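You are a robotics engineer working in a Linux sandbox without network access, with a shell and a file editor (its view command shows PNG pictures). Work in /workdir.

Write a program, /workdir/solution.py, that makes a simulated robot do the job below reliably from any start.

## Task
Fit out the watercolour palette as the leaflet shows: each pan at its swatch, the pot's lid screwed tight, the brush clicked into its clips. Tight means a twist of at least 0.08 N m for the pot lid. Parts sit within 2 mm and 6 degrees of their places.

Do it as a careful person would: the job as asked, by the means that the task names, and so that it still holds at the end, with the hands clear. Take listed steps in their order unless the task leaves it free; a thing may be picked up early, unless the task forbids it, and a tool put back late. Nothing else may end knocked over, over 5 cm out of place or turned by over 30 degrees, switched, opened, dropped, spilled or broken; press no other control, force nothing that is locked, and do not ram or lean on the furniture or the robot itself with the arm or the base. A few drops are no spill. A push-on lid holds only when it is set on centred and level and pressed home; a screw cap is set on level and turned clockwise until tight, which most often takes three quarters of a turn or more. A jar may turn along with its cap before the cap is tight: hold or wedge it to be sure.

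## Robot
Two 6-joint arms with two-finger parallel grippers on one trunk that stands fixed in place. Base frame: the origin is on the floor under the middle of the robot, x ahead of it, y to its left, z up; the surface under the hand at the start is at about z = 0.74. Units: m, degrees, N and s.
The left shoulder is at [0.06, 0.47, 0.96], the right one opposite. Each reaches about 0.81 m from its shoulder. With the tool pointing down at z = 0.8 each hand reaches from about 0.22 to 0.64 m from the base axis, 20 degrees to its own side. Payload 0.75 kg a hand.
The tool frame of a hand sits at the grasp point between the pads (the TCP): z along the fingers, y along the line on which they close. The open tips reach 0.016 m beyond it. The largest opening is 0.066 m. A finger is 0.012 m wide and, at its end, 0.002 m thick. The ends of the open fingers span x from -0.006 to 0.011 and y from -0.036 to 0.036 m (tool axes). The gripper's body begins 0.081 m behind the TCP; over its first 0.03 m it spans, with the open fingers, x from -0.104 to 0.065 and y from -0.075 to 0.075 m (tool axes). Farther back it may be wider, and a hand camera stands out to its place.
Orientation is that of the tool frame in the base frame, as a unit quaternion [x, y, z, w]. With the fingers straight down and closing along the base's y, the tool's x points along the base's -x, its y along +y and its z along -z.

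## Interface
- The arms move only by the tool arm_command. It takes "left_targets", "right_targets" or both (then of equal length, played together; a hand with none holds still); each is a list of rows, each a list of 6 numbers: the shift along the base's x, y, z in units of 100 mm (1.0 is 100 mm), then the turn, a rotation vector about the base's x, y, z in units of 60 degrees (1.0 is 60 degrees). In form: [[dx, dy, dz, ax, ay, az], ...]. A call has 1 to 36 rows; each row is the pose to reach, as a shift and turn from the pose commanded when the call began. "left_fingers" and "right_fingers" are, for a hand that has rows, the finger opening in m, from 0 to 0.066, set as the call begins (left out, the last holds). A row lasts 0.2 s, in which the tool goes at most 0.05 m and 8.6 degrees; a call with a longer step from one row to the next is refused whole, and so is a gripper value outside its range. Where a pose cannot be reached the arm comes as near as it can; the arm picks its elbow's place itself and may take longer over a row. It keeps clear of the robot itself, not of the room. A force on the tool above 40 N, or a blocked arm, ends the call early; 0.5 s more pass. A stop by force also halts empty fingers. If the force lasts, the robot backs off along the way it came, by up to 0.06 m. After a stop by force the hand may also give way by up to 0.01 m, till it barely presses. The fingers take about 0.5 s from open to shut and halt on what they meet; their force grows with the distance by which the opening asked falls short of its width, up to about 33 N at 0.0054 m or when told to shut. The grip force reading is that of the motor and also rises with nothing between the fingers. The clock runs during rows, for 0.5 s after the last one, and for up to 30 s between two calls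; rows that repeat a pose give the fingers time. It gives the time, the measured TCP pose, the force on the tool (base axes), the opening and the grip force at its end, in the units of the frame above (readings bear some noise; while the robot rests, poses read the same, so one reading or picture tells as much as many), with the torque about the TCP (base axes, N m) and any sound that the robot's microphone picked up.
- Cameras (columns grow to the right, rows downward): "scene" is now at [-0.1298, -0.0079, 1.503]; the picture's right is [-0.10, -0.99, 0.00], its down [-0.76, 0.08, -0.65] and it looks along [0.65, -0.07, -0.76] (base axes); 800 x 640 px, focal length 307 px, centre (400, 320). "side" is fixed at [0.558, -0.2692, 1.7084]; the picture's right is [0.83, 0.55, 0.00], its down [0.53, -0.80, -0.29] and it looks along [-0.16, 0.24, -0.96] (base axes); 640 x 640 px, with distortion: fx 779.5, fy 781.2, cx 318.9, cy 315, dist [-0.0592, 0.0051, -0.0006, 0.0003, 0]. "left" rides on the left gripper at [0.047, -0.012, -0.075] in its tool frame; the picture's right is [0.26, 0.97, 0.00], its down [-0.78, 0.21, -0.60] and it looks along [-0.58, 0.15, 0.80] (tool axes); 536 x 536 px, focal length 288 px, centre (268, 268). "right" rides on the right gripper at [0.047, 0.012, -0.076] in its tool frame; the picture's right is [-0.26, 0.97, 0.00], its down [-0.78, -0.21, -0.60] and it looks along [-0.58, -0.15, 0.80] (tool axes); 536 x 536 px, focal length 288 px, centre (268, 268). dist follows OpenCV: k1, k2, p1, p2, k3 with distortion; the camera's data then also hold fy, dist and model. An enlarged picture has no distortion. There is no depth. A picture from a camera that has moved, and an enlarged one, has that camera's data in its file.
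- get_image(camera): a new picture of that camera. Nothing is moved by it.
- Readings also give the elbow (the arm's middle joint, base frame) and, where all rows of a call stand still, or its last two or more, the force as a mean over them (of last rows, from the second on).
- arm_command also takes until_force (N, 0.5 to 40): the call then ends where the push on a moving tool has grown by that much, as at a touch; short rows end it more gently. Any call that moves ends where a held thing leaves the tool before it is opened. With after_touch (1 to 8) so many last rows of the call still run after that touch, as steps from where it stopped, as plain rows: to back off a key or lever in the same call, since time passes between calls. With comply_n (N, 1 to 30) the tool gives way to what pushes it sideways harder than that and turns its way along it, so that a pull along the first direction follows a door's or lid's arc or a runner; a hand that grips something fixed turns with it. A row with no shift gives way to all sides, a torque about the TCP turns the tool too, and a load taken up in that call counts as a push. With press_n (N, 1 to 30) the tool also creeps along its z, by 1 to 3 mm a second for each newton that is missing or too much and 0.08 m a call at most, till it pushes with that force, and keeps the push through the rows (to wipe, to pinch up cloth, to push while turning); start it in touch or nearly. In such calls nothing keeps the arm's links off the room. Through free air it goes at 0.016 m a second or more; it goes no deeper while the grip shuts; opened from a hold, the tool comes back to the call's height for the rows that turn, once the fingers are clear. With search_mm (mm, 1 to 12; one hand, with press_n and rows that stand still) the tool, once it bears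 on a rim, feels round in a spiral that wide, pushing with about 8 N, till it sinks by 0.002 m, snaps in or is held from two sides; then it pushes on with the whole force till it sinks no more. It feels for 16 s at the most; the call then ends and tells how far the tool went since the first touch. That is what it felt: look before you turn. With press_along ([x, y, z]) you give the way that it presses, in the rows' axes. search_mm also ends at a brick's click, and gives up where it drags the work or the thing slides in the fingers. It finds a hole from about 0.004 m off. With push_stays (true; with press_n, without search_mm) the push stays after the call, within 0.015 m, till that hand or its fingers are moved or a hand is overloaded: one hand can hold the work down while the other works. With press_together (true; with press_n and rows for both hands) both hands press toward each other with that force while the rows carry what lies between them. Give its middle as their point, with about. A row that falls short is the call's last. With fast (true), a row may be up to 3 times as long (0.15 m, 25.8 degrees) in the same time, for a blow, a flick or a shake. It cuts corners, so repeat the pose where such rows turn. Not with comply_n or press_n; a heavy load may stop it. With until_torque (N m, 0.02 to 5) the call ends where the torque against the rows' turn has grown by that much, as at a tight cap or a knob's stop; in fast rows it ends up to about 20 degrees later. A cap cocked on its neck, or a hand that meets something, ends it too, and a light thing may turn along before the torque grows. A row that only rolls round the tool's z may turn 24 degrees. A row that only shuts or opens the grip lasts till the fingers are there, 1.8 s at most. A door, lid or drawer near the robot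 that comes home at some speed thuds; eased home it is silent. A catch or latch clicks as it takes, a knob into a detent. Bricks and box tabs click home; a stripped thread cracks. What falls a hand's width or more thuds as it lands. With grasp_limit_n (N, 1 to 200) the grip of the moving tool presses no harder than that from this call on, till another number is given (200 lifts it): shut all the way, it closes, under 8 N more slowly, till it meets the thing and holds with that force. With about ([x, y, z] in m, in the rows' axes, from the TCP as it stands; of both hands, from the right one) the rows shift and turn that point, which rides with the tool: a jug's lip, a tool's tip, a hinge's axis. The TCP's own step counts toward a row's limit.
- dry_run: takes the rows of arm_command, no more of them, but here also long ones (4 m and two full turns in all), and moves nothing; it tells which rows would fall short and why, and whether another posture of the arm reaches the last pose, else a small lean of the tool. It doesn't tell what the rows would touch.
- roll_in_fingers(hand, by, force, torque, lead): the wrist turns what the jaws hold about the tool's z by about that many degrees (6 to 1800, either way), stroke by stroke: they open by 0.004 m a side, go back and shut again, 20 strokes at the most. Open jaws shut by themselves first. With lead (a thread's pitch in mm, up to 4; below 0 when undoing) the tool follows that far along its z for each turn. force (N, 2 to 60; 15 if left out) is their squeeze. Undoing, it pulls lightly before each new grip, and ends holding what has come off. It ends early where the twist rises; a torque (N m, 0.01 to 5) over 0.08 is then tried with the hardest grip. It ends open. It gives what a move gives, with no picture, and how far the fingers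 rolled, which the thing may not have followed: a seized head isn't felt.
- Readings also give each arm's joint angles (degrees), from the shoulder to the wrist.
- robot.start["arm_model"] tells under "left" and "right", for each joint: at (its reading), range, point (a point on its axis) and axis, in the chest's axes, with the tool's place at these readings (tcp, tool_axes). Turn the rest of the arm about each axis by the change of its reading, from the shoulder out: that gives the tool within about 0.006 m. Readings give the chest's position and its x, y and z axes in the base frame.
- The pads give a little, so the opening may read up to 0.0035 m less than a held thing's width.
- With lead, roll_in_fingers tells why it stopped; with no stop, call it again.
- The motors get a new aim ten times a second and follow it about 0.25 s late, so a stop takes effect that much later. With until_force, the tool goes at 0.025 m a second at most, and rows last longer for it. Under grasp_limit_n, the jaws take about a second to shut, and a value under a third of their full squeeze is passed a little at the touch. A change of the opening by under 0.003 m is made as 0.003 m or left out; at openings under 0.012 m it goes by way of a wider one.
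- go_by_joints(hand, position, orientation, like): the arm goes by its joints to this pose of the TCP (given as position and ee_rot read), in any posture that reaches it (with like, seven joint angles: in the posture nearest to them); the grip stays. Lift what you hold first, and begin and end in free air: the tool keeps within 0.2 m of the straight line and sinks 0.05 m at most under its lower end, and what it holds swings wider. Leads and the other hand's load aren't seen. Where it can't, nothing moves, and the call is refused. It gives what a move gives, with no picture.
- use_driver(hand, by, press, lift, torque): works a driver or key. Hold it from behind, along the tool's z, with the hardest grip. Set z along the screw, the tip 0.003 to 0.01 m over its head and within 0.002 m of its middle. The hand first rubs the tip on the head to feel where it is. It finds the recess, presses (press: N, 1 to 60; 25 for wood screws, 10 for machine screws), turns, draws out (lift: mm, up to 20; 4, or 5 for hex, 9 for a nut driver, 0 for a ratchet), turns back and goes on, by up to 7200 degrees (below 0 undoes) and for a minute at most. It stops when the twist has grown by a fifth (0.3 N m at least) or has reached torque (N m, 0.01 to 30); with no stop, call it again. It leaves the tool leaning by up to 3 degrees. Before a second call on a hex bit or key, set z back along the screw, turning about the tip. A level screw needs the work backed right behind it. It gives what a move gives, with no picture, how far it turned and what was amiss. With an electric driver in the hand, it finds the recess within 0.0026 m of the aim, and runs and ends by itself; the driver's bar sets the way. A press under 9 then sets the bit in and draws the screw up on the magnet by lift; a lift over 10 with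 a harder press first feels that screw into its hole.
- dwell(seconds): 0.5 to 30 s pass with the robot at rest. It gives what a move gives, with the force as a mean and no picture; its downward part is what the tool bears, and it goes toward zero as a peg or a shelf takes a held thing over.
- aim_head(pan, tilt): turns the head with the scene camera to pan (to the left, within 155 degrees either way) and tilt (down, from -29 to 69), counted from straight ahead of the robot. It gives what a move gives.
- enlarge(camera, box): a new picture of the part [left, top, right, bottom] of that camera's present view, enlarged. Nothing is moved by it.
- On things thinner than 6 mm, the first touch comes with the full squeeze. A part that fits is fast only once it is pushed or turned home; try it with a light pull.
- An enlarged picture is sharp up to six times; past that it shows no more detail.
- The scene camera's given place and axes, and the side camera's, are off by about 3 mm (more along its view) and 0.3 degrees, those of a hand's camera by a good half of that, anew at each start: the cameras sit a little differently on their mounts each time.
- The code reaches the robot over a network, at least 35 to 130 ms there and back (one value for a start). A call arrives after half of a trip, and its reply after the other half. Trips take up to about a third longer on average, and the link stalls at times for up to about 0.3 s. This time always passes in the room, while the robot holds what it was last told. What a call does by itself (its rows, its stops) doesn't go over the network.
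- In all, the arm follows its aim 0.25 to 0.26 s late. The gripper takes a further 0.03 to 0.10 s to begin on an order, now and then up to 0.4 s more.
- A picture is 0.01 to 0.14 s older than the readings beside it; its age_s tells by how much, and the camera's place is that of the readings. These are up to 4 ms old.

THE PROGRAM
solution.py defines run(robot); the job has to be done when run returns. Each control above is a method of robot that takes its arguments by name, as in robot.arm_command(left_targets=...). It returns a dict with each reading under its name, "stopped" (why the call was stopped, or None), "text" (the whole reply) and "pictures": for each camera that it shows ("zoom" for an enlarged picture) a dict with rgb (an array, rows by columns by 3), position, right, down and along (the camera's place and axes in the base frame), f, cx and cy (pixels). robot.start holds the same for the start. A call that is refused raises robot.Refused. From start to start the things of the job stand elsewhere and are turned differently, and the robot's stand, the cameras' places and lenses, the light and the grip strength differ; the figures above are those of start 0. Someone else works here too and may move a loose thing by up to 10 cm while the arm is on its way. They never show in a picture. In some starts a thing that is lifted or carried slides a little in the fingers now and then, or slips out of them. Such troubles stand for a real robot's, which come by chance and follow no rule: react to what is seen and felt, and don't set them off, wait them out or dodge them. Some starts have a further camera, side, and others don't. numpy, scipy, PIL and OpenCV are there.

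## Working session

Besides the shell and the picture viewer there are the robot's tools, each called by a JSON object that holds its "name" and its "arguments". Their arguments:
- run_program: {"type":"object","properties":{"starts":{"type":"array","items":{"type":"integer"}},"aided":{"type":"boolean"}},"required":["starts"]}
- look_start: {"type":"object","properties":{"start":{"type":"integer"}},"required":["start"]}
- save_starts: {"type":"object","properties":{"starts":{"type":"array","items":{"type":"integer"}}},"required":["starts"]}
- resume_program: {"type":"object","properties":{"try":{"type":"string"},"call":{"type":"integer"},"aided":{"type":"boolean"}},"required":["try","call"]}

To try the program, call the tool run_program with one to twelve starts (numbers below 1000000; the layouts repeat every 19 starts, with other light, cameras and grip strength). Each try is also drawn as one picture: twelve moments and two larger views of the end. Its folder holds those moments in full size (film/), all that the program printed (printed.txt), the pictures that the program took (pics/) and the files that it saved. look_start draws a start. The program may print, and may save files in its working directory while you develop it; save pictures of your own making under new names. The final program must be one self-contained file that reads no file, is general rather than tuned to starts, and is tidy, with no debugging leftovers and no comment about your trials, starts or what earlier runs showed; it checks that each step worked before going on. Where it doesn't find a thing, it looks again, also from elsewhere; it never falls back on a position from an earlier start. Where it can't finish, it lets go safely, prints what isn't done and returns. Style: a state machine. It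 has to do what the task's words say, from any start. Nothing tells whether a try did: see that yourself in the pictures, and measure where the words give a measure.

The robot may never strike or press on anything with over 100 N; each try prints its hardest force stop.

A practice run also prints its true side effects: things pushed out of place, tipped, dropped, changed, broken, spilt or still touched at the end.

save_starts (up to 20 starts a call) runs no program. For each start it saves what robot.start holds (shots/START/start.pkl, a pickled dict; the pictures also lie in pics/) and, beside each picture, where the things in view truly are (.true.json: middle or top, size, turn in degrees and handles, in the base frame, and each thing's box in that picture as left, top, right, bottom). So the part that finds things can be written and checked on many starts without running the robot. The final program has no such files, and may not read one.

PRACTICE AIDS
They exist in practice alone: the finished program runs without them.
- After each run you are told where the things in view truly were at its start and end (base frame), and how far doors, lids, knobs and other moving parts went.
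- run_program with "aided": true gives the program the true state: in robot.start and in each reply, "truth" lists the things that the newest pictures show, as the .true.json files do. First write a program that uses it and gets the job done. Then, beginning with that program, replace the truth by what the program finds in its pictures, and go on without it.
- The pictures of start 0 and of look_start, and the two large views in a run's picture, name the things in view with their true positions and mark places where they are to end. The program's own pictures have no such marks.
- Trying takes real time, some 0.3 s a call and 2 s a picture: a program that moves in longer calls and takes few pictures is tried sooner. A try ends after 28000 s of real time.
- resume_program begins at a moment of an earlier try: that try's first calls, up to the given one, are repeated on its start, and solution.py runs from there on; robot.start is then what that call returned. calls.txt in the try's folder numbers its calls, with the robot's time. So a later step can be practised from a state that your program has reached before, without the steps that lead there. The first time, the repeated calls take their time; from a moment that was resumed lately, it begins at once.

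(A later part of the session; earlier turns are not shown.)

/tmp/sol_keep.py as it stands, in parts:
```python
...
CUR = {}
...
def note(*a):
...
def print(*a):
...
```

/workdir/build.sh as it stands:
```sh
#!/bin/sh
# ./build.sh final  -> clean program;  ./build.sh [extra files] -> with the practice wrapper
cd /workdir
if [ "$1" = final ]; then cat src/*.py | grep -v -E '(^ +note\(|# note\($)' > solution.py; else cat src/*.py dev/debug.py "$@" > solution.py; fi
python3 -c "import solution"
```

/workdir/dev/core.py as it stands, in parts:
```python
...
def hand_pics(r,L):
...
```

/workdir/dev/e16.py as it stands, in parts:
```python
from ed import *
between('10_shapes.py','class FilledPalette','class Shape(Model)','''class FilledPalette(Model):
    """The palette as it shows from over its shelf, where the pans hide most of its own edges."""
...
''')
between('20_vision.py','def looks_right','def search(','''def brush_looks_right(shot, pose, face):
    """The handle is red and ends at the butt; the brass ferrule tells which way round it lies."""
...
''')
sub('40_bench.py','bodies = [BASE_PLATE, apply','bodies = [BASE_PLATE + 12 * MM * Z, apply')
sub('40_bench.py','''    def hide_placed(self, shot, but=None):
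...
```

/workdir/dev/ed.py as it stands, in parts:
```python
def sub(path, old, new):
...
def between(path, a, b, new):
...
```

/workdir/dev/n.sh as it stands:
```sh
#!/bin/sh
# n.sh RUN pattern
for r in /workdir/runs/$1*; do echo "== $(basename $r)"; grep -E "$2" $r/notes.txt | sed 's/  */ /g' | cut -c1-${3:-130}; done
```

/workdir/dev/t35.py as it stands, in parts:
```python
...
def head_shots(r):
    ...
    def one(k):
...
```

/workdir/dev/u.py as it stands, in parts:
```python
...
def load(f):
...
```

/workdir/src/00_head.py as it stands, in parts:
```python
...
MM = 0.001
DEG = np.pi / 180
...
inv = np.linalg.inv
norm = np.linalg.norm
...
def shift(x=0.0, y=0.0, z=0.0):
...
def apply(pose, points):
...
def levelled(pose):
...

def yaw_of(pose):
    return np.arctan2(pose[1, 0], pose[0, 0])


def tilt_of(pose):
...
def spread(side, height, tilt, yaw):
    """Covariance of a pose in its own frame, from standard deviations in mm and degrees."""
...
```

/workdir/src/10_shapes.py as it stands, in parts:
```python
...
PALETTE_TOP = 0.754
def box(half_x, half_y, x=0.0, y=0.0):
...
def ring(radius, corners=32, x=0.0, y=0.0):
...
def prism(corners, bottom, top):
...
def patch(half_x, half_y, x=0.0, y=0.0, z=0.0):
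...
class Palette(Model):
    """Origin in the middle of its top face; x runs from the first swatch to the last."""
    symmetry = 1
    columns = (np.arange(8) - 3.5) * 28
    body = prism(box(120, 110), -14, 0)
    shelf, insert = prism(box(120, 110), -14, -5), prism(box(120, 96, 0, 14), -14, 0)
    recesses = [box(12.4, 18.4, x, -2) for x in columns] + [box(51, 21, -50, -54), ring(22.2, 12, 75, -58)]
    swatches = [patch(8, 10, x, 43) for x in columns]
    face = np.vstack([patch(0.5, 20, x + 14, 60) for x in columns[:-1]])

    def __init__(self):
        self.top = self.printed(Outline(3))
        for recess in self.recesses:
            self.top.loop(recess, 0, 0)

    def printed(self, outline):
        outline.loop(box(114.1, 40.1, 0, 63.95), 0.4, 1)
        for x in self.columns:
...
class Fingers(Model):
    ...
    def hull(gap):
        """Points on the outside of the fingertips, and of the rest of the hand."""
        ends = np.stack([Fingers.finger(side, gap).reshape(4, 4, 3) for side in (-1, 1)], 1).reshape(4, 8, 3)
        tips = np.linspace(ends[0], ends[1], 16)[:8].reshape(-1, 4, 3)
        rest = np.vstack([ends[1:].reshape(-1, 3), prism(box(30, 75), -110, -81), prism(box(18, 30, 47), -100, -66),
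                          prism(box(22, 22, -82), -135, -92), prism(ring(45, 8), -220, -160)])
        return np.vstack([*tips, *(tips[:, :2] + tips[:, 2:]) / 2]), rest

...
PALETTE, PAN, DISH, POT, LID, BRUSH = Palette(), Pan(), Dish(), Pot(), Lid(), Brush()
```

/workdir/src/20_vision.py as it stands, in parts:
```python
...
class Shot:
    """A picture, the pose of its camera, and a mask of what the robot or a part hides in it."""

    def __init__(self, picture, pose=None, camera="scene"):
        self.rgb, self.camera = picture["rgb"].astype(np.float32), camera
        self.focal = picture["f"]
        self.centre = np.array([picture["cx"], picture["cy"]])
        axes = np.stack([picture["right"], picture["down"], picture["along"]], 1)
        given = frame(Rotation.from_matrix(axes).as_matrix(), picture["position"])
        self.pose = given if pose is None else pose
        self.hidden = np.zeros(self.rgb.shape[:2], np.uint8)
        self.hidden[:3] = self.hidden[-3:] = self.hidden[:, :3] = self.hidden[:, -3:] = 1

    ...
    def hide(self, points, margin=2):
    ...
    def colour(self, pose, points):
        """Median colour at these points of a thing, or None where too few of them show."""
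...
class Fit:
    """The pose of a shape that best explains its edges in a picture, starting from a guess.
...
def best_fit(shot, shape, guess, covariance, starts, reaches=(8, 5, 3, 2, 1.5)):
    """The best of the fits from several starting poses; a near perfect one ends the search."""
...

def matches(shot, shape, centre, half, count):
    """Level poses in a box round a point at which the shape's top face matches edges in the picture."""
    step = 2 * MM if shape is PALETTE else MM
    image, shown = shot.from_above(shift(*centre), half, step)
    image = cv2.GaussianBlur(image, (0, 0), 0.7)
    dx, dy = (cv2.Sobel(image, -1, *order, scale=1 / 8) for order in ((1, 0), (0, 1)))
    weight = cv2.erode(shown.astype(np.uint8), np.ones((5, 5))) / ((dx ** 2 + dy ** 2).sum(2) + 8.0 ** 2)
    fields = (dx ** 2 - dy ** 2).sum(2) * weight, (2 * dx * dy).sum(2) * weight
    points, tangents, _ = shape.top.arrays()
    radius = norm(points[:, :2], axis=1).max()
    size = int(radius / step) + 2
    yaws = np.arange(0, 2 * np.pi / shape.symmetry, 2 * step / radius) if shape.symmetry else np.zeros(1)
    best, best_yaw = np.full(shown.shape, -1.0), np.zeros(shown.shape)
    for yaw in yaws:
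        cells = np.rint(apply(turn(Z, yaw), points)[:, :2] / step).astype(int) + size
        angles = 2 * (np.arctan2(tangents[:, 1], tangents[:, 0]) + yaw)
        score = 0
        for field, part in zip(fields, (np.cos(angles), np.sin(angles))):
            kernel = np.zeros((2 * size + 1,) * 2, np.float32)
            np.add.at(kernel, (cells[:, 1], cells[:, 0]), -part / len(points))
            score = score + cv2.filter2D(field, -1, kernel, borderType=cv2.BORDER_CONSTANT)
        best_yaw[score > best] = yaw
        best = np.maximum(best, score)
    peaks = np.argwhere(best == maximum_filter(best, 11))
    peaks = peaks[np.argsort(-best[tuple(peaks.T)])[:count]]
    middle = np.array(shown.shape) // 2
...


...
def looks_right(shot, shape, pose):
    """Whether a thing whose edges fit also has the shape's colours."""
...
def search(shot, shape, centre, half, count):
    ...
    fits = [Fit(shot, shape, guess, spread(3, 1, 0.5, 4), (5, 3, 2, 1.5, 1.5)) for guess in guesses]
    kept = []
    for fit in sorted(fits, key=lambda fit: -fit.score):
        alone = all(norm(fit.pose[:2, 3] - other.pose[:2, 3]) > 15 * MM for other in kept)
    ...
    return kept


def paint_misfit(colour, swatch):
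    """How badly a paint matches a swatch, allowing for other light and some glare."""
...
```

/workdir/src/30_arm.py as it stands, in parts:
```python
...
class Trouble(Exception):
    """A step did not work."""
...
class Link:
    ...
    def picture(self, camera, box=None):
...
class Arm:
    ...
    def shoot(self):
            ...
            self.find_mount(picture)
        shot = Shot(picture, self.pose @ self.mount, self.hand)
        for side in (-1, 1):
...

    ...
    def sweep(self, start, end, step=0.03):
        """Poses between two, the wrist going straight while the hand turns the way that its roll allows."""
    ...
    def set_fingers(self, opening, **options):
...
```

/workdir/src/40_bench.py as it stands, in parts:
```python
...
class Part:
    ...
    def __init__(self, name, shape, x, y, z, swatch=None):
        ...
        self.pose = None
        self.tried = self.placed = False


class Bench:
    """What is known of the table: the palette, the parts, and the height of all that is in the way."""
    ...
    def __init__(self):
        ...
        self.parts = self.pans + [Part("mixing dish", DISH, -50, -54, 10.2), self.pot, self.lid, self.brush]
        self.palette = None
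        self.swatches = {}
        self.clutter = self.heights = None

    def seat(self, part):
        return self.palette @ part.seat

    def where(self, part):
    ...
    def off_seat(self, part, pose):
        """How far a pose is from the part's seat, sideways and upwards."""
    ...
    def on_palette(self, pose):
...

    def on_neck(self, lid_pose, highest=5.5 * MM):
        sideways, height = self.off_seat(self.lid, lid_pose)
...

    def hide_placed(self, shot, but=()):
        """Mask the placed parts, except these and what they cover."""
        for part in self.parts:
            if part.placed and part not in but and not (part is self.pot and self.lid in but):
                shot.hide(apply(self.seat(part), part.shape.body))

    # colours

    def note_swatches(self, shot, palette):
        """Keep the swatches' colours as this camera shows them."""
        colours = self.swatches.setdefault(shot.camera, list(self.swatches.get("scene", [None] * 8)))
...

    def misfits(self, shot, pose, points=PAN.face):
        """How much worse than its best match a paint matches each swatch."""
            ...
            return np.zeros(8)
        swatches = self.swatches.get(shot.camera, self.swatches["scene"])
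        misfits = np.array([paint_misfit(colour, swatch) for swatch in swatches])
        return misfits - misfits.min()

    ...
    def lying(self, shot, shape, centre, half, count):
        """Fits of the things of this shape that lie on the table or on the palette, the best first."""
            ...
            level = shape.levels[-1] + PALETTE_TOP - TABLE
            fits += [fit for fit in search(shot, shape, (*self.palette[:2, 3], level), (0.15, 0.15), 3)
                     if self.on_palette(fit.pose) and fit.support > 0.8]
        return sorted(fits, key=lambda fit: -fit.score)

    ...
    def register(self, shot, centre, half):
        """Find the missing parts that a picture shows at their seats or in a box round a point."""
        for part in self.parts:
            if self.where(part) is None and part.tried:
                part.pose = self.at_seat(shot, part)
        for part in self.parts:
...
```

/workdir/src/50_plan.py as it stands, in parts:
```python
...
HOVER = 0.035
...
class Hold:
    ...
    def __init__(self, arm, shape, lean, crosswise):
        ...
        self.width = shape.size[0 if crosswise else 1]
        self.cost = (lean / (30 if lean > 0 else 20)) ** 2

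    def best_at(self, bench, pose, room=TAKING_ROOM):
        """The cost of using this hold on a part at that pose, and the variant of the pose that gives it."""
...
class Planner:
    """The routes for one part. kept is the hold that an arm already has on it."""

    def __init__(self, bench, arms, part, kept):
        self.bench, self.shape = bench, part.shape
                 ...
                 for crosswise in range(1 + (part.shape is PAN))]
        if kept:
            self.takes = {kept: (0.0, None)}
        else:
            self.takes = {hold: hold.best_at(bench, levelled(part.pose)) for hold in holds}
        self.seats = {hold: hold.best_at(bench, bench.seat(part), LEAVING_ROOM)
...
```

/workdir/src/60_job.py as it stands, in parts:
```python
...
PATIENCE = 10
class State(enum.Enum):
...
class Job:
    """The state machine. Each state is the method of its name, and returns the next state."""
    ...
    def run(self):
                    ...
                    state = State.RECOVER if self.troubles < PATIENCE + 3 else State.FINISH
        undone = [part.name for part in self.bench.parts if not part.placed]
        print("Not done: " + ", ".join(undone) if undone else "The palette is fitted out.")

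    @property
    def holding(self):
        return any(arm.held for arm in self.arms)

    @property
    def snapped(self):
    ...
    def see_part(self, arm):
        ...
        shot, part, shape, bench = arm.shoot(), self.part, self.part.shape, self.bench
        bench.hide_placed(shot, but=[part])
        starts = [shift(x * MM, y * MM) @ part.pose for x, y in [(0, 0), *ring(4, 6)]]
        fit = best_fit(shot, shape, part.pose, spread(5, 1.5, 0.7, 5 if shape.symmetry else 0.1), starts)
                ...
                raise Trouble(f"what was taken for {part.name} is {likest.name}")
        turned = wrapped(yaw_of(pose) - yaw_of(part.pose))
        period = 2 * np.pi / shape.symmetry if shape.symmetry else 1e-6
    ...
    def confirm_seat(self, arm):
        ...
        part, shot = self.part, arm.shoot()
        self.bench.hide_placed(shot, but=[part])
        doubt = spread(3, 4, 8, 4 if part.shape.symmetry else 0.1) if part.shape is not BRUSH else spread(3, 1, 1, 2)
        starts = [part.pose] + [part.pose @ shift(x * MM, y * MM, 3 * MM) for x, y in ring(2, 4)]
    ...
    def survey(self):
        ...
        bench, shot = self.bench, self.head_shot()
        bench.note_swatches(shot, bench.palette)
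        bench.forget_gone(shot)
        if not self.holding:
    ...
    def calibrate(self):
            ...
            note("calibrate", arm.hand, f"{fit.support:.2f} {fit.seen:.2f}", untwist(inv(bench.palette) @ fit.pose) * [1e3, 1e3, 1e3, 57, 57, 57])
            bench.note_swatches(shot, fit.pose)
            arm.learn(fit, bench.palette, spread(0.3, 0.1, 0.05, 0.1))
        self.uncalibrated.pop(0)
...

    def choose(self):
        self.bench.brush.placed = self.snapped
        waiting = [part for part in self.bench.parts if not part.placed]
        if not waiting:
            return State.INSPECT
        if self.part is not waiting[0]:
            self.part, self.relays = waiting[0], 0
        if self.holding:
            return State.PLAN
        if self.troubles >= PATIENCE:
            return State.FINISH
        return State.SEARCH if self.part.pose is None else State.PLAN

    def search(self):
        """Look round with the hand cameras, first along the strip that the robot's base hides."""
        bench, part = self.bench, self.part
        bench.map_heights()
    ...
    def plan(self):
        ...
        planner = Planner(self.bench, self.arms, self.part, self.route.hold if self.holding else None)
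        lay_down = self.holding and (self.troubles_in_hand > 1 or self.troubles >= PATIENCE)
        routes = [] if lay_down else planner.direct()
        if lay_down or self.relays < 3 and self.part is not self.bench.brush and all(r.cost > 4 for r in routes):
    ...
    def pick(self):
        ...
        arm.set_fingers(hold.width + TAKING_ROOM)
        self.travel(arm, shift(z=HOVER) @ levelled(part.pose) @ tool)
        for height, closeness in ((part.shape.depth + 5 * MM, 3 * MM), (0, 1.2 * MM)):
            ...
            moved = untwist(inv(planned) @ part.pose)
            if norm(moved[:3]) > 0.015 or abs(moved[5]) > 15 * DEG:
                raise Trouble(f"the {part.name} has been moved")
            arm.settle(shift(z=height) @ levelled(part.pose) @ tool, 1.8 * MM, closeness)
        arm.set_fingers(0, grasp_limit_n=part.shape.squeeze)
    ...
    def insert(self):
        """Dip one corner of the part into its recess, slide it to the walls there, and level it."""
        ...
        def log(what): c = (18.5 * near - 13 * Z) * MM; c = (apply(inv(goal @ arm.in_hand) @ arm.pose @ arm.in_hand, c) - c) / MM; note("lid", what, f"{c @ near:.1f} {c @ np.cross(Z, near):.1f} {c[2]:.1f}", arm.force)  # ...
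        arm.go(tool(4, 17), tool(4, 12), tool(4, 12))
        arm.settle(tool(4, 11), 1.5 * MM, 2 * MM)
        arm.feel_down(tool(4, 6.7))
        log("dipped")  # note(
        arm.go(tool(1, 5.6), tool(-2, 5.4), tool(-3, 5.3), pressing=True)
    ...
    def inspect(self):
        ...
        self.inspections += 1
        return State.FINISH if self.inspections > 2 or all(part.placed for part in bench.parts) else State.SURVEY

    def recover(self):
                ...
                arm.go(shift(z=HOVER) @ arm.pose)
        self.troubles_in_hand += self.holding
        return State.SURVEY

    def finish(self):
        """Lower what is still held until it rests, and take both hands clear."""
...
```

View /workdir/v/a.png

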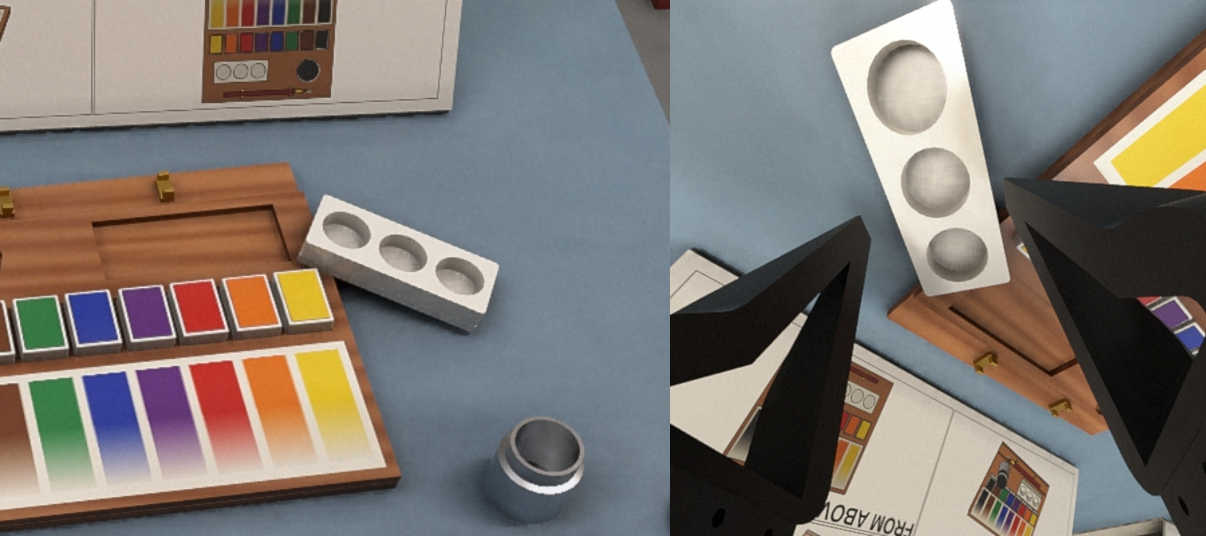

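```bash
cd /workdir/dev && cat ../runs/031_start35/printed.txt; ./n.sh 031_start35 "." 170 2>/dev/null | awk -F'[][]' '$2>=325 && $2<=375'; python3 show.py 031_start35 -c 332 356 | cut -c1-200; python3 - <<'E'
from core import *
L=pickle.load(open('/workdir/runs/031_start35/log.pkl','rb'))
for n in (340,352):
    e=L['calls'][n-1];print(e['res']['text'][:400]);print(e['arms']['left']['q']/DEG,L['calls'][n-2]['arms']['left']['q']/DEG,e['res']['left_joint angles'])
    print(np.array(e['args']['left_targets']).round(3))
E
```

```text
[130] check: the pan 3 does not sit in its place
[174] check: the pan 3 does not sit in its place
[340] insert: the left hand was stopped: out of reach
[352] insert: the left hand was stopped: out of reach
[519] The palette is fitted out.
[326] inserted [-0.67 -0.48 0.97 -0.28 0.17 0.16] 3.5 pull -1.5
[329] swatch 0 0 0 0 0 0 0 0 1.00 0.33 [ 0.42 -0.66 0.5 0.07 -0.24 -0.15]
[329] check pan 7 1.00 [-0.35 0.02 0.2 ] 1.0
[329] plan pan 8 left lean 20 x0 cost 1.5 [480.16 109.59 753.03] 
[332] paint 7 [27.73 27.59 29.52 29.37 33.71 30.67 25.34 0. ]
[334] paint 7 [28.12 27.72 29.63 29.78 34.38 31.56 25.32 0. ]
[339] in hand pan 8 0.99 0.72 [ 0.78 0.02 0.33 0.29 0.57 -0.18]
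[339] swatch 0 0 0 0 0 0 0 0 1.00 0.18 [ 0.35 0.66 0.28 0.01 -0.19 -0.1 ]
[340] insert: the left hand was stopped: out of reach
[348] survey missing ['pan 8']
[348] plan pan 8 left lean 20 x0 cost 1.4 None 
[351] in hand pan 8 0.97 0.72 [-0.07 0.02 -0.02 0.25 0.18 0.15]
[351] swatch 0 0 0 0 0 0 0 0 1.00 0.17 [-1.37 1.71 -0.01 0.05 -0.23 -0.14]
[352] insert: the left hand was stopped: out of reach
[360] survey missing ['pan 8']
[360] plan pan 8 left lean 20 x0 cost 4.4 None relay
[368] plan pan 8 right lean 0 x0 cost 0.0 [271.21 -1.38 753.5 ] 
[372] paint 7 [23.92 24.13 24.87 21.61 25.11 22.29 20.46 0. ]
[374] paint 7 [21.19 21.33 21.92 18.93 22.05 19.53 17.97 0. ]
332 pic l Pan 1.00/1.00 d[-3.21 -0.83  1.06 -0.08  0.04  0.13]
333 pick settle/go l 2 [474.77 110.21 776.77] off [-0.7 -0.6  2.3] 0.2d F [-7.  8.  3.] gap 0.0453 
334 pic l Pan 1.00/1.00 d[-0.11  0.07  0.07 -0.26 -0.02 -0.07]
335 pick settle/go l 2 [476.9  110.4  764.07] off [ 1.3 -0.4  2.5] 0.5d F [ 2. -2.  3.] gap 0.0453 
336 pick settle/go l 2 [474.54 110.82 760.89] off [-1.   0.  -0.6] 0.2d F [-5.  5.  2.] gap 0.0453 
337 pick set_fingers l 1 [474.71 111.24 760.38] off [-0.8  0.5 -1.2] 0.3d F [-3.  3.  1.] gap 0.0352 
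338 insert travel/go l 14 [334.72 -70.32 786.16] off [-1.7  0.1 -1.7] 0.3d F [-5. 15.  1.] gap 0.0352 
339 pic l Pan 0.99/0.72 d[-0.91 -0.05  0.05 -0.21  0.57  0.27] Palette 1.00/0.18 d[ 0.35  0.66  0.28  0.01 -0.19 -0.1 ]
340 insert go l 4 [334.31 -70.78 775.18] off [-1.   0.7 -3.6] 0.5d F [ 2. -8. -2.] gap 0.0352 
341 recover go l 3 [334.32 -69.89 806.91] off [ 0.   0.9 -3.3] 0.3d F [-0. -1. -4.] gap 0.0352 
342 survey travel/go l 26 [264.43 361.78 938.08] off [-15.6 -61.2 -21.9] 26.0d F [ 5. -3. -0.] gap 0.0352 
343 survey travel/go l 7 [278.55 424.67 959.91] off [-1.4  1.7 -0.1] 0.2d F [ 0.  0. -5.] gap 0.0352 
344 survey head_shot/park/renew_aim l 0 [279.39 424.52 960.  ] off [-0.6  1.5  0. ] 0.4d F [ 1. -0. -1.] gap 0.0352 
345 survey head_shot r 0 [ 277.26 -422.97  958.89] off [-2.7  0.  -1.1] 0.3d F [ 1. -0.  1.] gap 0.0423 
346 pic r
347 survey head_shot/picture r 0 [ 277.26 -422.97  958.89] off [-2.7  0.  -1.1] 0.3d F 0 gap None 
348 survey head_shot/picture r 0 [ 277.26 -422.97  958.89] off [-2.7  0.  -1.1] 0.3d F 0 gap None 
349 insert travel/go l 26 [318.    27.19 817.98] off [-15.8  96.5  30. ] 26.3d F [-3.  9.  1.] gap 0.0352 
350 insert travel/go l 7 [334.23 -71.02 789.81] off [ 0.4 -1.7  1.9] 1.0d F [ 1. -3.  2.] gap 0.0352 
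351 pic l Pan 0.97/0.72 d[ 0.05 -0.    0.03 -0.28  0.18 -0.06] Palette 1.00/0.17 d[-1.37  1.71 -0.01  0.05 -0.23 -0.14]
352 insert go l 3 [334.12 -69.64 771.04] off [-1.1  1.6 -7.6] 0.6d F [  4. -12.  -4.] gap 0.0352 
353 recover go l 3 [334.83 -69.04 805.61] off [ 0.7  0.6 -0.4] 0.4d F [ 1. -4. -5.] gap 0.0352 
354 survey travel/go l 26 [265.25 361.23 942.26] off [-14.7 -61.8 -17.7] 26.1d F [ 6. -2. -0.] gap 0.0352 
355 survey travel/go l 7 [278.62 422.89 964.01] off [-1.4 -0.1  4. ] 0.6d F [ 1. -1. -3.] gap 0.0352 
356 survey head_shot/park/renew_aim l 0 [282.02 422.96 963.99] off [ 2. -0.  4.] 0.5d F [ 3. -0.  1.] gap 0.0352 
time: 544.2
left_position: [0.3284, -0.0888, 0.783]
left_ee_rot: [0.962, -0.056, 0.266, 0.037]
left_wrist_force: [1.7, -7.9, -1.8]
left_ft_torque: [0.13, -0.05, 0.07]
left_finger_gap: 0.0352
left_grip_force: 15.6
left_joint angles: [72.7, 58.1, 0.0, 54.1, -33.1, 56.4, -98.1]
left_elbow: [0.1449, 0.1969, 1.0678]
left hand out of reach, approached as far as the arm can: row 3 (row 3: the arm would m
[-72.77  58.15  54.09  33.05  56.48  98.02] [-71.68  61.7   43.37  27.01  67.42 105.32] [72.7, 58.1, 0.0, 54.1, -33.1, 56.4, -98.1]
[[-0.02 -0.05  0.14 -0.06 -0.04 -0.02]
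 [-0.04 -0.07  0.14 -0.1  -0.08 -0.03]
 [-0.05 -0.04 -0.08 -0.08 -0.07 -0.03]
 [-0.05 -0.04 -0.08 -0.08 -0.07 -0.03]]
time: 567.5
left_position: [0.3282, -0.0877, 0.7787]
left_ee_rot: [0.963, -0.054, 0.261, 0.041]
left_wrist_force: [4.2, -12.3, -3.5]
left_ft_torque: [0.1, 0.09, 0.06]
left_finger_gap: 0.0352
left_grip_force: 15.5
left_joint angles: [72.5, 58.1, 0.0, 55.0, -32.6, 55.4, -97.8]
left_elbow: [0.1459, 0.1971, 1.0679]
left hand out of reach, approached as far as the arm can: row 2 (row 2: the arm would m
[-72.54  58.07  54.97  32.58  55.37  97.75] [-71.51  60.19  45.58  26.44  65.52 104.98] [72.5, 58.1, 0.0, 55.0, -32.6, 55.4, -97.8]
[[-0.01 -0.08  0.13 -0.1  -0.08 -0.03]
 [-0.03 -0.04 -0.09 -0.08 -0.07 -0.03]
 [-0.03 -0.04 -0.09 -0.08 -0.07 -0.03]]
```

```bash
cd /workdir/dev && python3 - <<'E'
from core import *
L=pickle.load(open('/workdir/runs/031_start35/log.pkl','rb'))
for n in (340,352):
    e=L['calls'][n-1];print(e['res']['text'][330:900]);print()
import re
for f in sorted(glob.glob('/workdir/runs/*/log.pkl')):
    if not re.search('/0(2[0-9]|3[0-9])_',f): continue
    L=pickle.load(open(f,'rb'))
    for e in L['calls']:
        t=e['res'].get('text','')
        if 'out of reach' in t:
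            h='left' if 'left_targets' in e['args'] else 'right'
            print(f[14:26],e['n'],e['state'],h,e['res'].get(h+'_joint angles'),t[t.index('out of reach')+45:][:130].replace('\n',' '))
E
```

```text
reach, approached as far as the arm can: row 3 (row 3: the arm would meet the robot's body; short by 0.006 m and 0.0 degrees)
right_position: [0.2826, -0.4204, 0.9586]
right_ee_rot: [0.032, 0.999, 0.03, 0.006]
right_wrist_force: [1.4, 0.5, -0.6]
right_ft_torque: [0.02, -0.02, 0.0]
right_finger_gap: 0.0423
right_grip_force: 0.1
right_joint angles: [9.8, -22.3, 0.0, 132.2, 3.4, 68.8, 12.2]
right_elbow: [0.0021, -0.4801, 1.2598]
left joints allow a turn about the tool's z of: [70.0, 0.0]
chest position: [0.0, 0.0, 0.9599]
chest axes: [[1.0, 0.0, 0.0], [0.0, 1.0, 0.0]

reach, approached as far as the arm can: row 2 (row 2: the arm would meet the robot's body; short by 0.007 m and 0.0 degrees)
right_position: [0.2826, -0.4206, 0.9589]
right_ee_rot: [0.032, 0.999, 0.03, 0.007]
right_wrist_force: [0.3, -0.2, -0.3]
right_ft_torque: [-0.01, -0.02, 0.02]
right_finger_gap: 0.0423
right_grip_force: 0.1
right_joint angles: [9.8, -22.4, 0.0, 132.2, 3.4, 68.8, 12.2]
right_elbow: [0.0021, -0.4801, 1.2598]
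left joints allow a turn about the tool's z of: [0.0, 0.0]
chest position: [0.0, 0.0, 0.9599]
chest axes: [[1.0, 0.0, 0.0], [0.0, 1.0, 0.

022_start9/l 345 search left [42.8, 61.1, 0.0, 17.2, 0.4, 101.9, -12.7] n: row 16 (row 16: the arm is stretched; short by 0.005 m and 1.0 degrees) right_position: [0.279, -0.4297, 0.9595] right_ee_rot: 
025_start30/ 9 calibrate left [58.5, 64.1, 0.0, 14.3, 9.6, 92.7, -51.9] n: row 11 (row 11: the arm is stretched; short by 0.008 m and 3.0 degrees) right_position: [0.2789, -0.4223, 0.9576] right_ee_rot:
025_start30/ 17 pick left [41.3, -27.4, 0.0, 138.8, -21.9, 78.4, 175.1] n: row 7 (row 7: joint 6 at its end (1 is at the shoulder); short by 0.002 m and 3.0 degrees) right_position: [0.467, -0.2228, 0.9
029_start31/ 324 pick right [49.3, 14.6, 0.0, 140.3, 0.9, 24.6, -41.2] n: row 1 (row 1: the arm would meet the robot's body; short by 0.006 m and 1.0 degrees) right joints allow a turn about the tool's
029_start31/ 338 pick right [49.5, 14.2, 0.0, 140.8, -0.1, 24.5, -40.3] n: row 1 (row 1: the arm would meet the robot's body; short by 0.006 m and 0.0 degrees) right joints allow a turn about the tool's
031_start35/ 340 insert left [72.7, 58.1, 0.0, 54.1, -33.1, 56.4, -98.1] n: row 3 (row 3: the arm would meet the robot's body; short by 0.006 m and 0.0 degrees) right_position: [0.2826, -0.4204, 0.9586] 
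031_start35/ 352 insert left [72.5, 58.1, 0.0, 55.0, -32.6, 55.4, -97.8] n: row 2 (row 2: the arm would meet the robot's body; short by 0.007 m and 0.0 degrees) right_position: [0.2826, -0.4206, 0.9589] 
```

```bash
cd /workdir && cp -r src src_bak_032 && cat > dev/e18.py <<'E'
from ed import *
sub('00_head','''def yaw_of(pose):''','''def resting(pose):
    """The pose made level, unless it clearly leans."""
    return levelled(pose) if tilt_of(pose) < 6 * DEG else pose


def yaw_of(pose):''')
sub('10_shapes','''    face = np.vstack([patch(0.5, 20, x + 14, 60) for x in columns[:-1]])
''','''    face = np.vstack([patch(0.5, 20, x + 14, 60) for x in columns[:-1]])
''')
sub('10_shapes','prism(box(22, 22, -82), -135, -92)','prism(box(29, 22, -89), -135, -92)')
sub('20_vision','''    def __init__(self, picture, pose=None, camera="scene"):
        self.rgb, self.camera = picture["rgb"].astype(np.float32), camera
''','''    def __init__(self, picture, pose=None):
        self.rgb = picture["rgb"].astype(np.float32)
''')
sub('20_vision','''def matches(shot''','''def leaning(shot, shape, fit):
    """This fit, or a much better one that is free to lean, as a part does that lies on an edge."""
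    if fit.support > 0.92 or shape is PALETTE:
        return fit
    doubt = spread(6, 6, 12, 6 if shape.symmetry else 0.1)
    free = Fit(shot, shape, fit.pose, doubt, (8, 5, 3, 2, 1.5, 1.5))
    return free if free.support > max(0.85, fit.support + 0.1) else fit


def matches(shot''')
sub('20_vision','''    kept = []
    for fit in sorted(fits, key=lambda fit: -fit.score):''','''    kept = []
    for fit in sorted((leaning(shot, shape, fit) for fit in fits), key=lambda fit: -fit.score):''')
sub('30_arm','Shot(picture, self.pose @ self.mount, self.hand)','Shot(picture, self.pose @ self.mount)')
sub('40_bench','''        self.palette = None
        self.swatches = {}
''','''        self.palette = self.swatches = None
''')
sub('40_bench','''    def seat(self, part):''','''    @property
    def waiting(self):
        return [part for part in self.parts if not part.placed]

    def seat(self, part):''')
sub('40_bench','''    def on_neck(''','''    def astray(self, part):
        """Whether the part lies on the palette, away from its own seat."""
        return part.pose is not None and self.on_palette(part.pose) and self.off_seat(part, part.pose)[0] > 8 * MM

    def on_neck(''')
between('40_bench','    def hide_placed(','    def misfits(','''    def hide_placed(self, shot, but=()):
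        for part in self.parts:
            if part.placed and part not in but:
                shot.hide(apply(self.seat(part), part.shape.body))

    def lower_than(self, pose):
        """The parts that, on their seats, cannot hide a top face at this pose."""
        return [part for part in self.parts if self.seat(part)[2, 3] < pose[2, 3] - MM]

''')
sub('40_bench','''        swatches = self.swatches.get(shot.camera, self.swatches["scene"])
        misfits = np.array([paint_misfit(colour, swatch) for swatch in swatches])''','''        misfits = np.array([paint_misfit(colour, swatch) for swatch in self.swatches])''')
sub('40_bench','''(0.15, 0.15), 3)
''','''(0.15, 0.15), count + 4)
''')
sub('40_bench','''        for part in self.parts:
            if self.where(part) is not None:
                shot.hide(apply(self.where(part), part.shape.body))
        pans =''','''        dropped = any(part.tried and part.pose is None for part in self.waiting)
        for part in self.parts:
            if self.where(part) is not None and not (dropped and part.placed):
                shot.hide(apply(self.where(part), part.shape.body))
        pans =''')
sub('40_bench','''        """Find the missing parts that a picture shows at their seats or in a box round a point."""''','''        """Find the missing parts that a picture shows at their seats or in a box round a point.

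        The known parts are masked, but a dropped one may lie on top of those that are placed.
        """''')
sub('50_plan','''        self.cost = (lean''','''        self.name = (arm.hand, lean, crosswise)
        self.cost = (lean''')
sub('50_plan','''kept is the hold that an arm already has on it."""

    def __init__(self, bench, arms, part, kept):''','''kept is the hold that an arm already has on it; holds that failed cost more."""

    def __init__(self, bench, arms, part, kept):''')
sub('50_plan','''        if kept:
''','''        for hold in holds:
            hold.cost += 0.7 * part.failed.count(hold.name)
        if kept:
''')
sub('40_bench','''        self.tried = self.placed = False
''','''        self.tried = self.placed = False
        self.failed = []
''')
sub('50_plan','hold.best_at(bench, levelled(part.pose))','hold.best_at(bench, resting(part.pose))')
between('60_job','        bench.hide_placed(shot, but=[part])\n        starts = [shift(x * MM, y * MM) @ part.pose','        turned = wrapped','''        bench.hide_placed(shot, but=bench.lower_than(part.pose))
        starts = [shift(x * MM, y * MM) @ part.pose for x, y in [(0, 0), *ring(4, 6)]]
        fit = best_fit(shot, shape, part.pose, spread(5, 1.5, 0.7, 5 if shape.symmetry else 0.1), starts)
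        fit = leaning(shot, shape, fit)
        fits = [fit] if fit.support > 0.7 and looks_right(shot, shape, fit.pose) else []
        if not fits or shape is BRUSH and fit.support < 0.93:
            fits += bench.lying(shot, shape, part.pose[:2, 3], (0.11, 0.11) if shape is BRUSH else (0.03, 0.03), 3)
        if not fits:
            part.pose = None
            raise Trouble(f"the {part.name} is not where it was")
        pose = max(fits, key=lambda fit: fit.score).pose
        note("part", part.name, [f"{fit.support:.2f}" for fit in fits], pose[:3, 3] / MM, f"tilt {tilt_of(pose) / DEG:.0f}", bench.misfits(shot, pose).round() if shape is PAN else "")
''')
sub('60_job','''        self.bench.hide_placed(shot, but=[part])
        doubt''','''        self.bench.hide_placed(shot, but=self.bench.lower_than(part.pose))
        doubt''')
sub('60_job','''        bench.note_swatches(shot, bench.palette)
''','''        bench.swatches = bench.swatches or [shot.colour(bench.palette, points) for points in PALETTE.swatches]
''')
sub('60_job','''            bench.note_swatches(shot, fit.pose)
''','')
between('60_job','    def choose(self):','    def search(self):','''    def choose(self):
        """The next part in order, unless a later one first has to be taken off the palette."""
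        bench = self.bench
        bench.brush.placed = self.snapped
        if self.holding:
            return State.PLAN
        if not bench.waiting:
            return State.INSPECT
        if self.troubles >= PATIENCE:
            return State.FINISH
        part = next(filter(bench.astray, bench.waiting[1:]), bench.waiting[0])
        if part is not self.part:
            self.part, self.route, self.relays = part, None, 0
        return State.SEARCH if part.pose is None else State.PLAN

''')
sub('60_job','''        lay_down = self.holding and (self.troubles_in_hand > 1 or self.troubles >= PATIENCE)
''','''        troublesome = self.holding and (self.troubles_in_hand > 1 or self.troubles >= PATIENCE)
        lay_down = troublesome or self.part is not self.bench.waiting[0]
''')
sub('60_job','''shift(z=HOVER) @ levelled(part.pose) @ tool)''','''resting(part.pose) @ shift(z=HOVER) @ tool)''')
sub('60_job','''shift(z=height) @ levelled(part.pose) @ tool,''','''resting(part.pose) @ shift(z=height) @ tool,''')
sub('60_job','''abs(moved[5]) > 15 * DEG:
                raise Trouble(f"the {part.name} has been moved")''','''norm(moved[3:]) > 15 * DEG:
                raise Trouble(f"the {part.name} lies otherwise than it seemed to")''')
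sub('60_job','''        self.troubles_in_hand += self.holding
''','''        self.troubles_in_hand += self.holding
        if self.route:
            self.part.failed.append(self.route.hold.name)
''')
sub('60_job','''undone = [part.name for part in self.bench.parts if not part.placed]''','''undone = [part.name for part in self.bench.waiting]''')
sub('60_job','''self.inspections > 2 or all(part.placed for part in bench.parts) else''','''self.inspections > 2 or not bench.waiting else''')
E
cd dev && cat ed.py && python3 e18.py && cd .. && ./build.sh && grep -n "colours" src/40_bench.py; grep -n "PALETTE.face\|\.face" src/*.py
```

```text
def sub(path, old, new):
    path = '/workdir/src/' + path
    s = open(path).read()
    assert s.count(old) == 1, (path, old, s.count(old))
    open(path, 'w').write(s.replace(old, new))
def between(path, a, b, new):
    path = '/workdir/src/' + path
    s = open(path).read()
    i = s.index(a); j = s.index(b, i)
    open(path, 'w').write(s[:i] + new + s[j:])Traceback (most recent call last):
  File "/workdir/dev/e18.py", line 2, in <module>
    sub('00_head','''def yaw_of(pose):''','''def resting(pose):
    ~~~^^^^^^^^^^^^^^^^^^^^^^^^^^^^^^^^^^^^^^^^^^^^^^^^^^^^^^^^
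        """The pose made level, unless it clearly leans."""
        ^^^^^^^^^^^^^^^^^^^^^^^^^^^^^^^^^^^^^^^^^^^^^^^^^^^
    ...<2 lines>...
    
    
    def yaw_of(pose):''')
    ^^^^^^^^^^^^^^^^^^^^^
  File "/workdir/dev/ed.py", line 3, in sub
    s = open(path).read()
        ~~~~^^^^^^
FileNotFoundError: [Errno 2] No such file or directory: '/workdir/src/00_head'
grep: src/*.py: No such file or directory
```

```bash
cd /workdir/dev && sed -i "s#path = '/workdir/src/' + path#path = '/workdir/src/' + path + ('' if path.endswith('.py') else '.py')#" ed.py && python3 e18.py && cd .. && ./build.sh && grep -n "colours" src/40_bench.py; grep -n "PALETTE.face\|\.face" src/*.py
```

```text
src/20_vision.py:191:    face = shot.colour(pose, shape.face)
src/40_bench.py:64:    def misfits(self, shot, pose, points=PAN.face):
```

```bash
cd /workdir/dev && cat > t52.py <<'E'
from t35 import *
r='/workdir/runs/031_start46';n,one=head_shots(r);L=pickle.load(open(r+'/log.pkl','rb'));P=hand_pics(r,L)
for k in range(n):
    sh=one(k);b=Bench();b.palette=levelled(search(sh,PALETTE,(0.44,-0.06,PALETTE_TOP),(.25,.4),3)[0].pose)
    t=time.time();fs=b.lying(sh,DISH,b.MIDDLE,(.26,.48),4)
    print(k,[(f.pose[:3,3]*1e3,round(tilt_of(f.pose)/DEG),round(f.support,2)) for f in fs],round(time.time()-t,1))
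    if k==1: g=fs[0].pose
for f in L['fits']:
    if f['fn']=='see_part' and f['n']>300:
        h=Shot(load(P[f['n']]),f['cam']);h.hidden=np.unpackbits(f['hidden'])[:h.hidden.size].reshape(h.hidden.shape)
        starts = [shift(x * MM, y * MM) @ g for x, y in [(0, 0), *ring(4, 6)]]
        a=best_fit(h,DISH,g,spread(5,1.5,.7,5),starts);c=leaning(h,DISH,a)
        print(f['n'],f"{a.support:.2f} {c.support:.2f}",c.pose[:3,3]*1e3,tilt_of(c.pose)/DEG)
E
python3 t52.py
```

```text
0 [(array([ 461.61, -399.37,  757.17]), 1, np.float64(1.0))] 6.9
1 [(array([ 478.81, -309.2 ,  768.88]), 8, np.float64(1.0))] 7.1
2 [(array([ 478.82, -309.54,  768.83]), 8, np.float64(1.0))] 7.1
3 [(array([ 479.55, -309.16,  768.17]), 8, np.float64(1.0))] 7.3
4 [(array([ 478.58, -309.11,  769.08]), 8, np.float64(1.0))] 6.9
5 [(array([ 478.67, -309.47,  768.99]), 8, np.float64(1.0))] 7.5
6 [(array([ 479.7 , -309.36,  767.92]), 8, np.float64(1.0))] 7.5
7 [(array([ 478.94, -309.27,  768.7 ]), 8, np.float64(1.0))] 6.9
8 [(array([ 478.8 , -309.66,  768.73]), 8, np.float64(1.0))] 7.2
9 [(array([ 479.86, -309.33,  767.72]), 8, np.float64(1.0))] 7.0
10 [(array([ 478.86, -309.28,  768.8 ]), 8, np.float64(1.0))] 7.4
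321 1.00 1.00 [ 479.32 -309.04  765.48] 8.342006867054204
393 1.00 1.00 [ 479.41 -308.85  765.31] 8.458420700180989
403 0.98 0.98 [ 479.3  -308.84  765.31] 8.436264022391116
647 0.99 0.99 [ 479.48 -308.91  765.1 ] 8.371526149759493
720 0.99 0.99 [ 479.57 -308.86  765.29] 8.431902322453494
785 1.00 1.00 [ 479.49 -308.89  765.22] 8.334178024148402
795 0.99 0.99 [ 479.58 -308.98  765.44] 8.392356909254234
```

```bash
cd /workdir && cat > dev/x11.py <<'E'

# practice: let some parts fall on the way, to test the recovery
_travel = Job.travel
def travel(self, arm, goal):
    if "rng" not in CUR:
        rng = CUR["rng"] = np.random.default_rng(int(abs(self.link.robot.start["left_position"][0] * 1e4) + abs(self.link.robot.start["right_wrist_force"][1] * 1e3) + self.link.robot.start["pictures"]["scene"]["rgb"].sum() % 1000))
        CUR["drop"] = {f"pan {k}" for k in rng.choice(np.arange(2, 9), 2, replace=False)} | set(rng.choice(["mixing dish", "pot", "lid", "brush"], 2, replace=False))
    if not (arm.held and arm.held.name in CUR["drop"] and CUR["state"] in ("insert", "put_on", "lay")):
        return _travel(self, arm, goal)
    CUR["drop"].discard(arm.held.name)
    go = arm.go
    def cut(first, _, last, *rest):
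        way = arm.sweep(first, last, 0.004)
        near = [k for k, p in enumerate(way) if (abs(apply(inv(self.bench.palette), (p @ arm.in_hand)[:3, 3])[:2]) < [0.135, 0.125]).all()] or [len(way) // 2]
        k = near[0] + int(CUR["rng"].random() ** 1.7 * (len(near) - 1))
        go(first, first, way[k])
    arm.go = cut
    _travel(self, arm, goal)
    del arm.go
    note("DROP", arm.held.name, apply(inv(self.bench.palette), (arm.pose @ arm.in_hand)[:3, 3]) / MM)
    arm.set_fingers(0.066)
    arm.go(shift(z=0.03) @ arm.pose)
    arm.set_fingers(0)
    raise Trouble(f"dropped {arm.held.name}")
Job.travel = travel
E
python3 - <<'E'
import sys;sys.path.insert(0,'/workdir/dev')
from ed import *
sub('60_job','''        bench.swatches = bench.swatches or [shot.colour(bench.palette, points) for points in PALETTE.swatches]
''','''        if bench.swatches is None:
            bench.swatches = [shot.colour(bench.palette, points, 0) for points in PALETTE.swatches]
''') if 0 else None
E
./build.sh dev/x11.py
```

```text
(no output)
```

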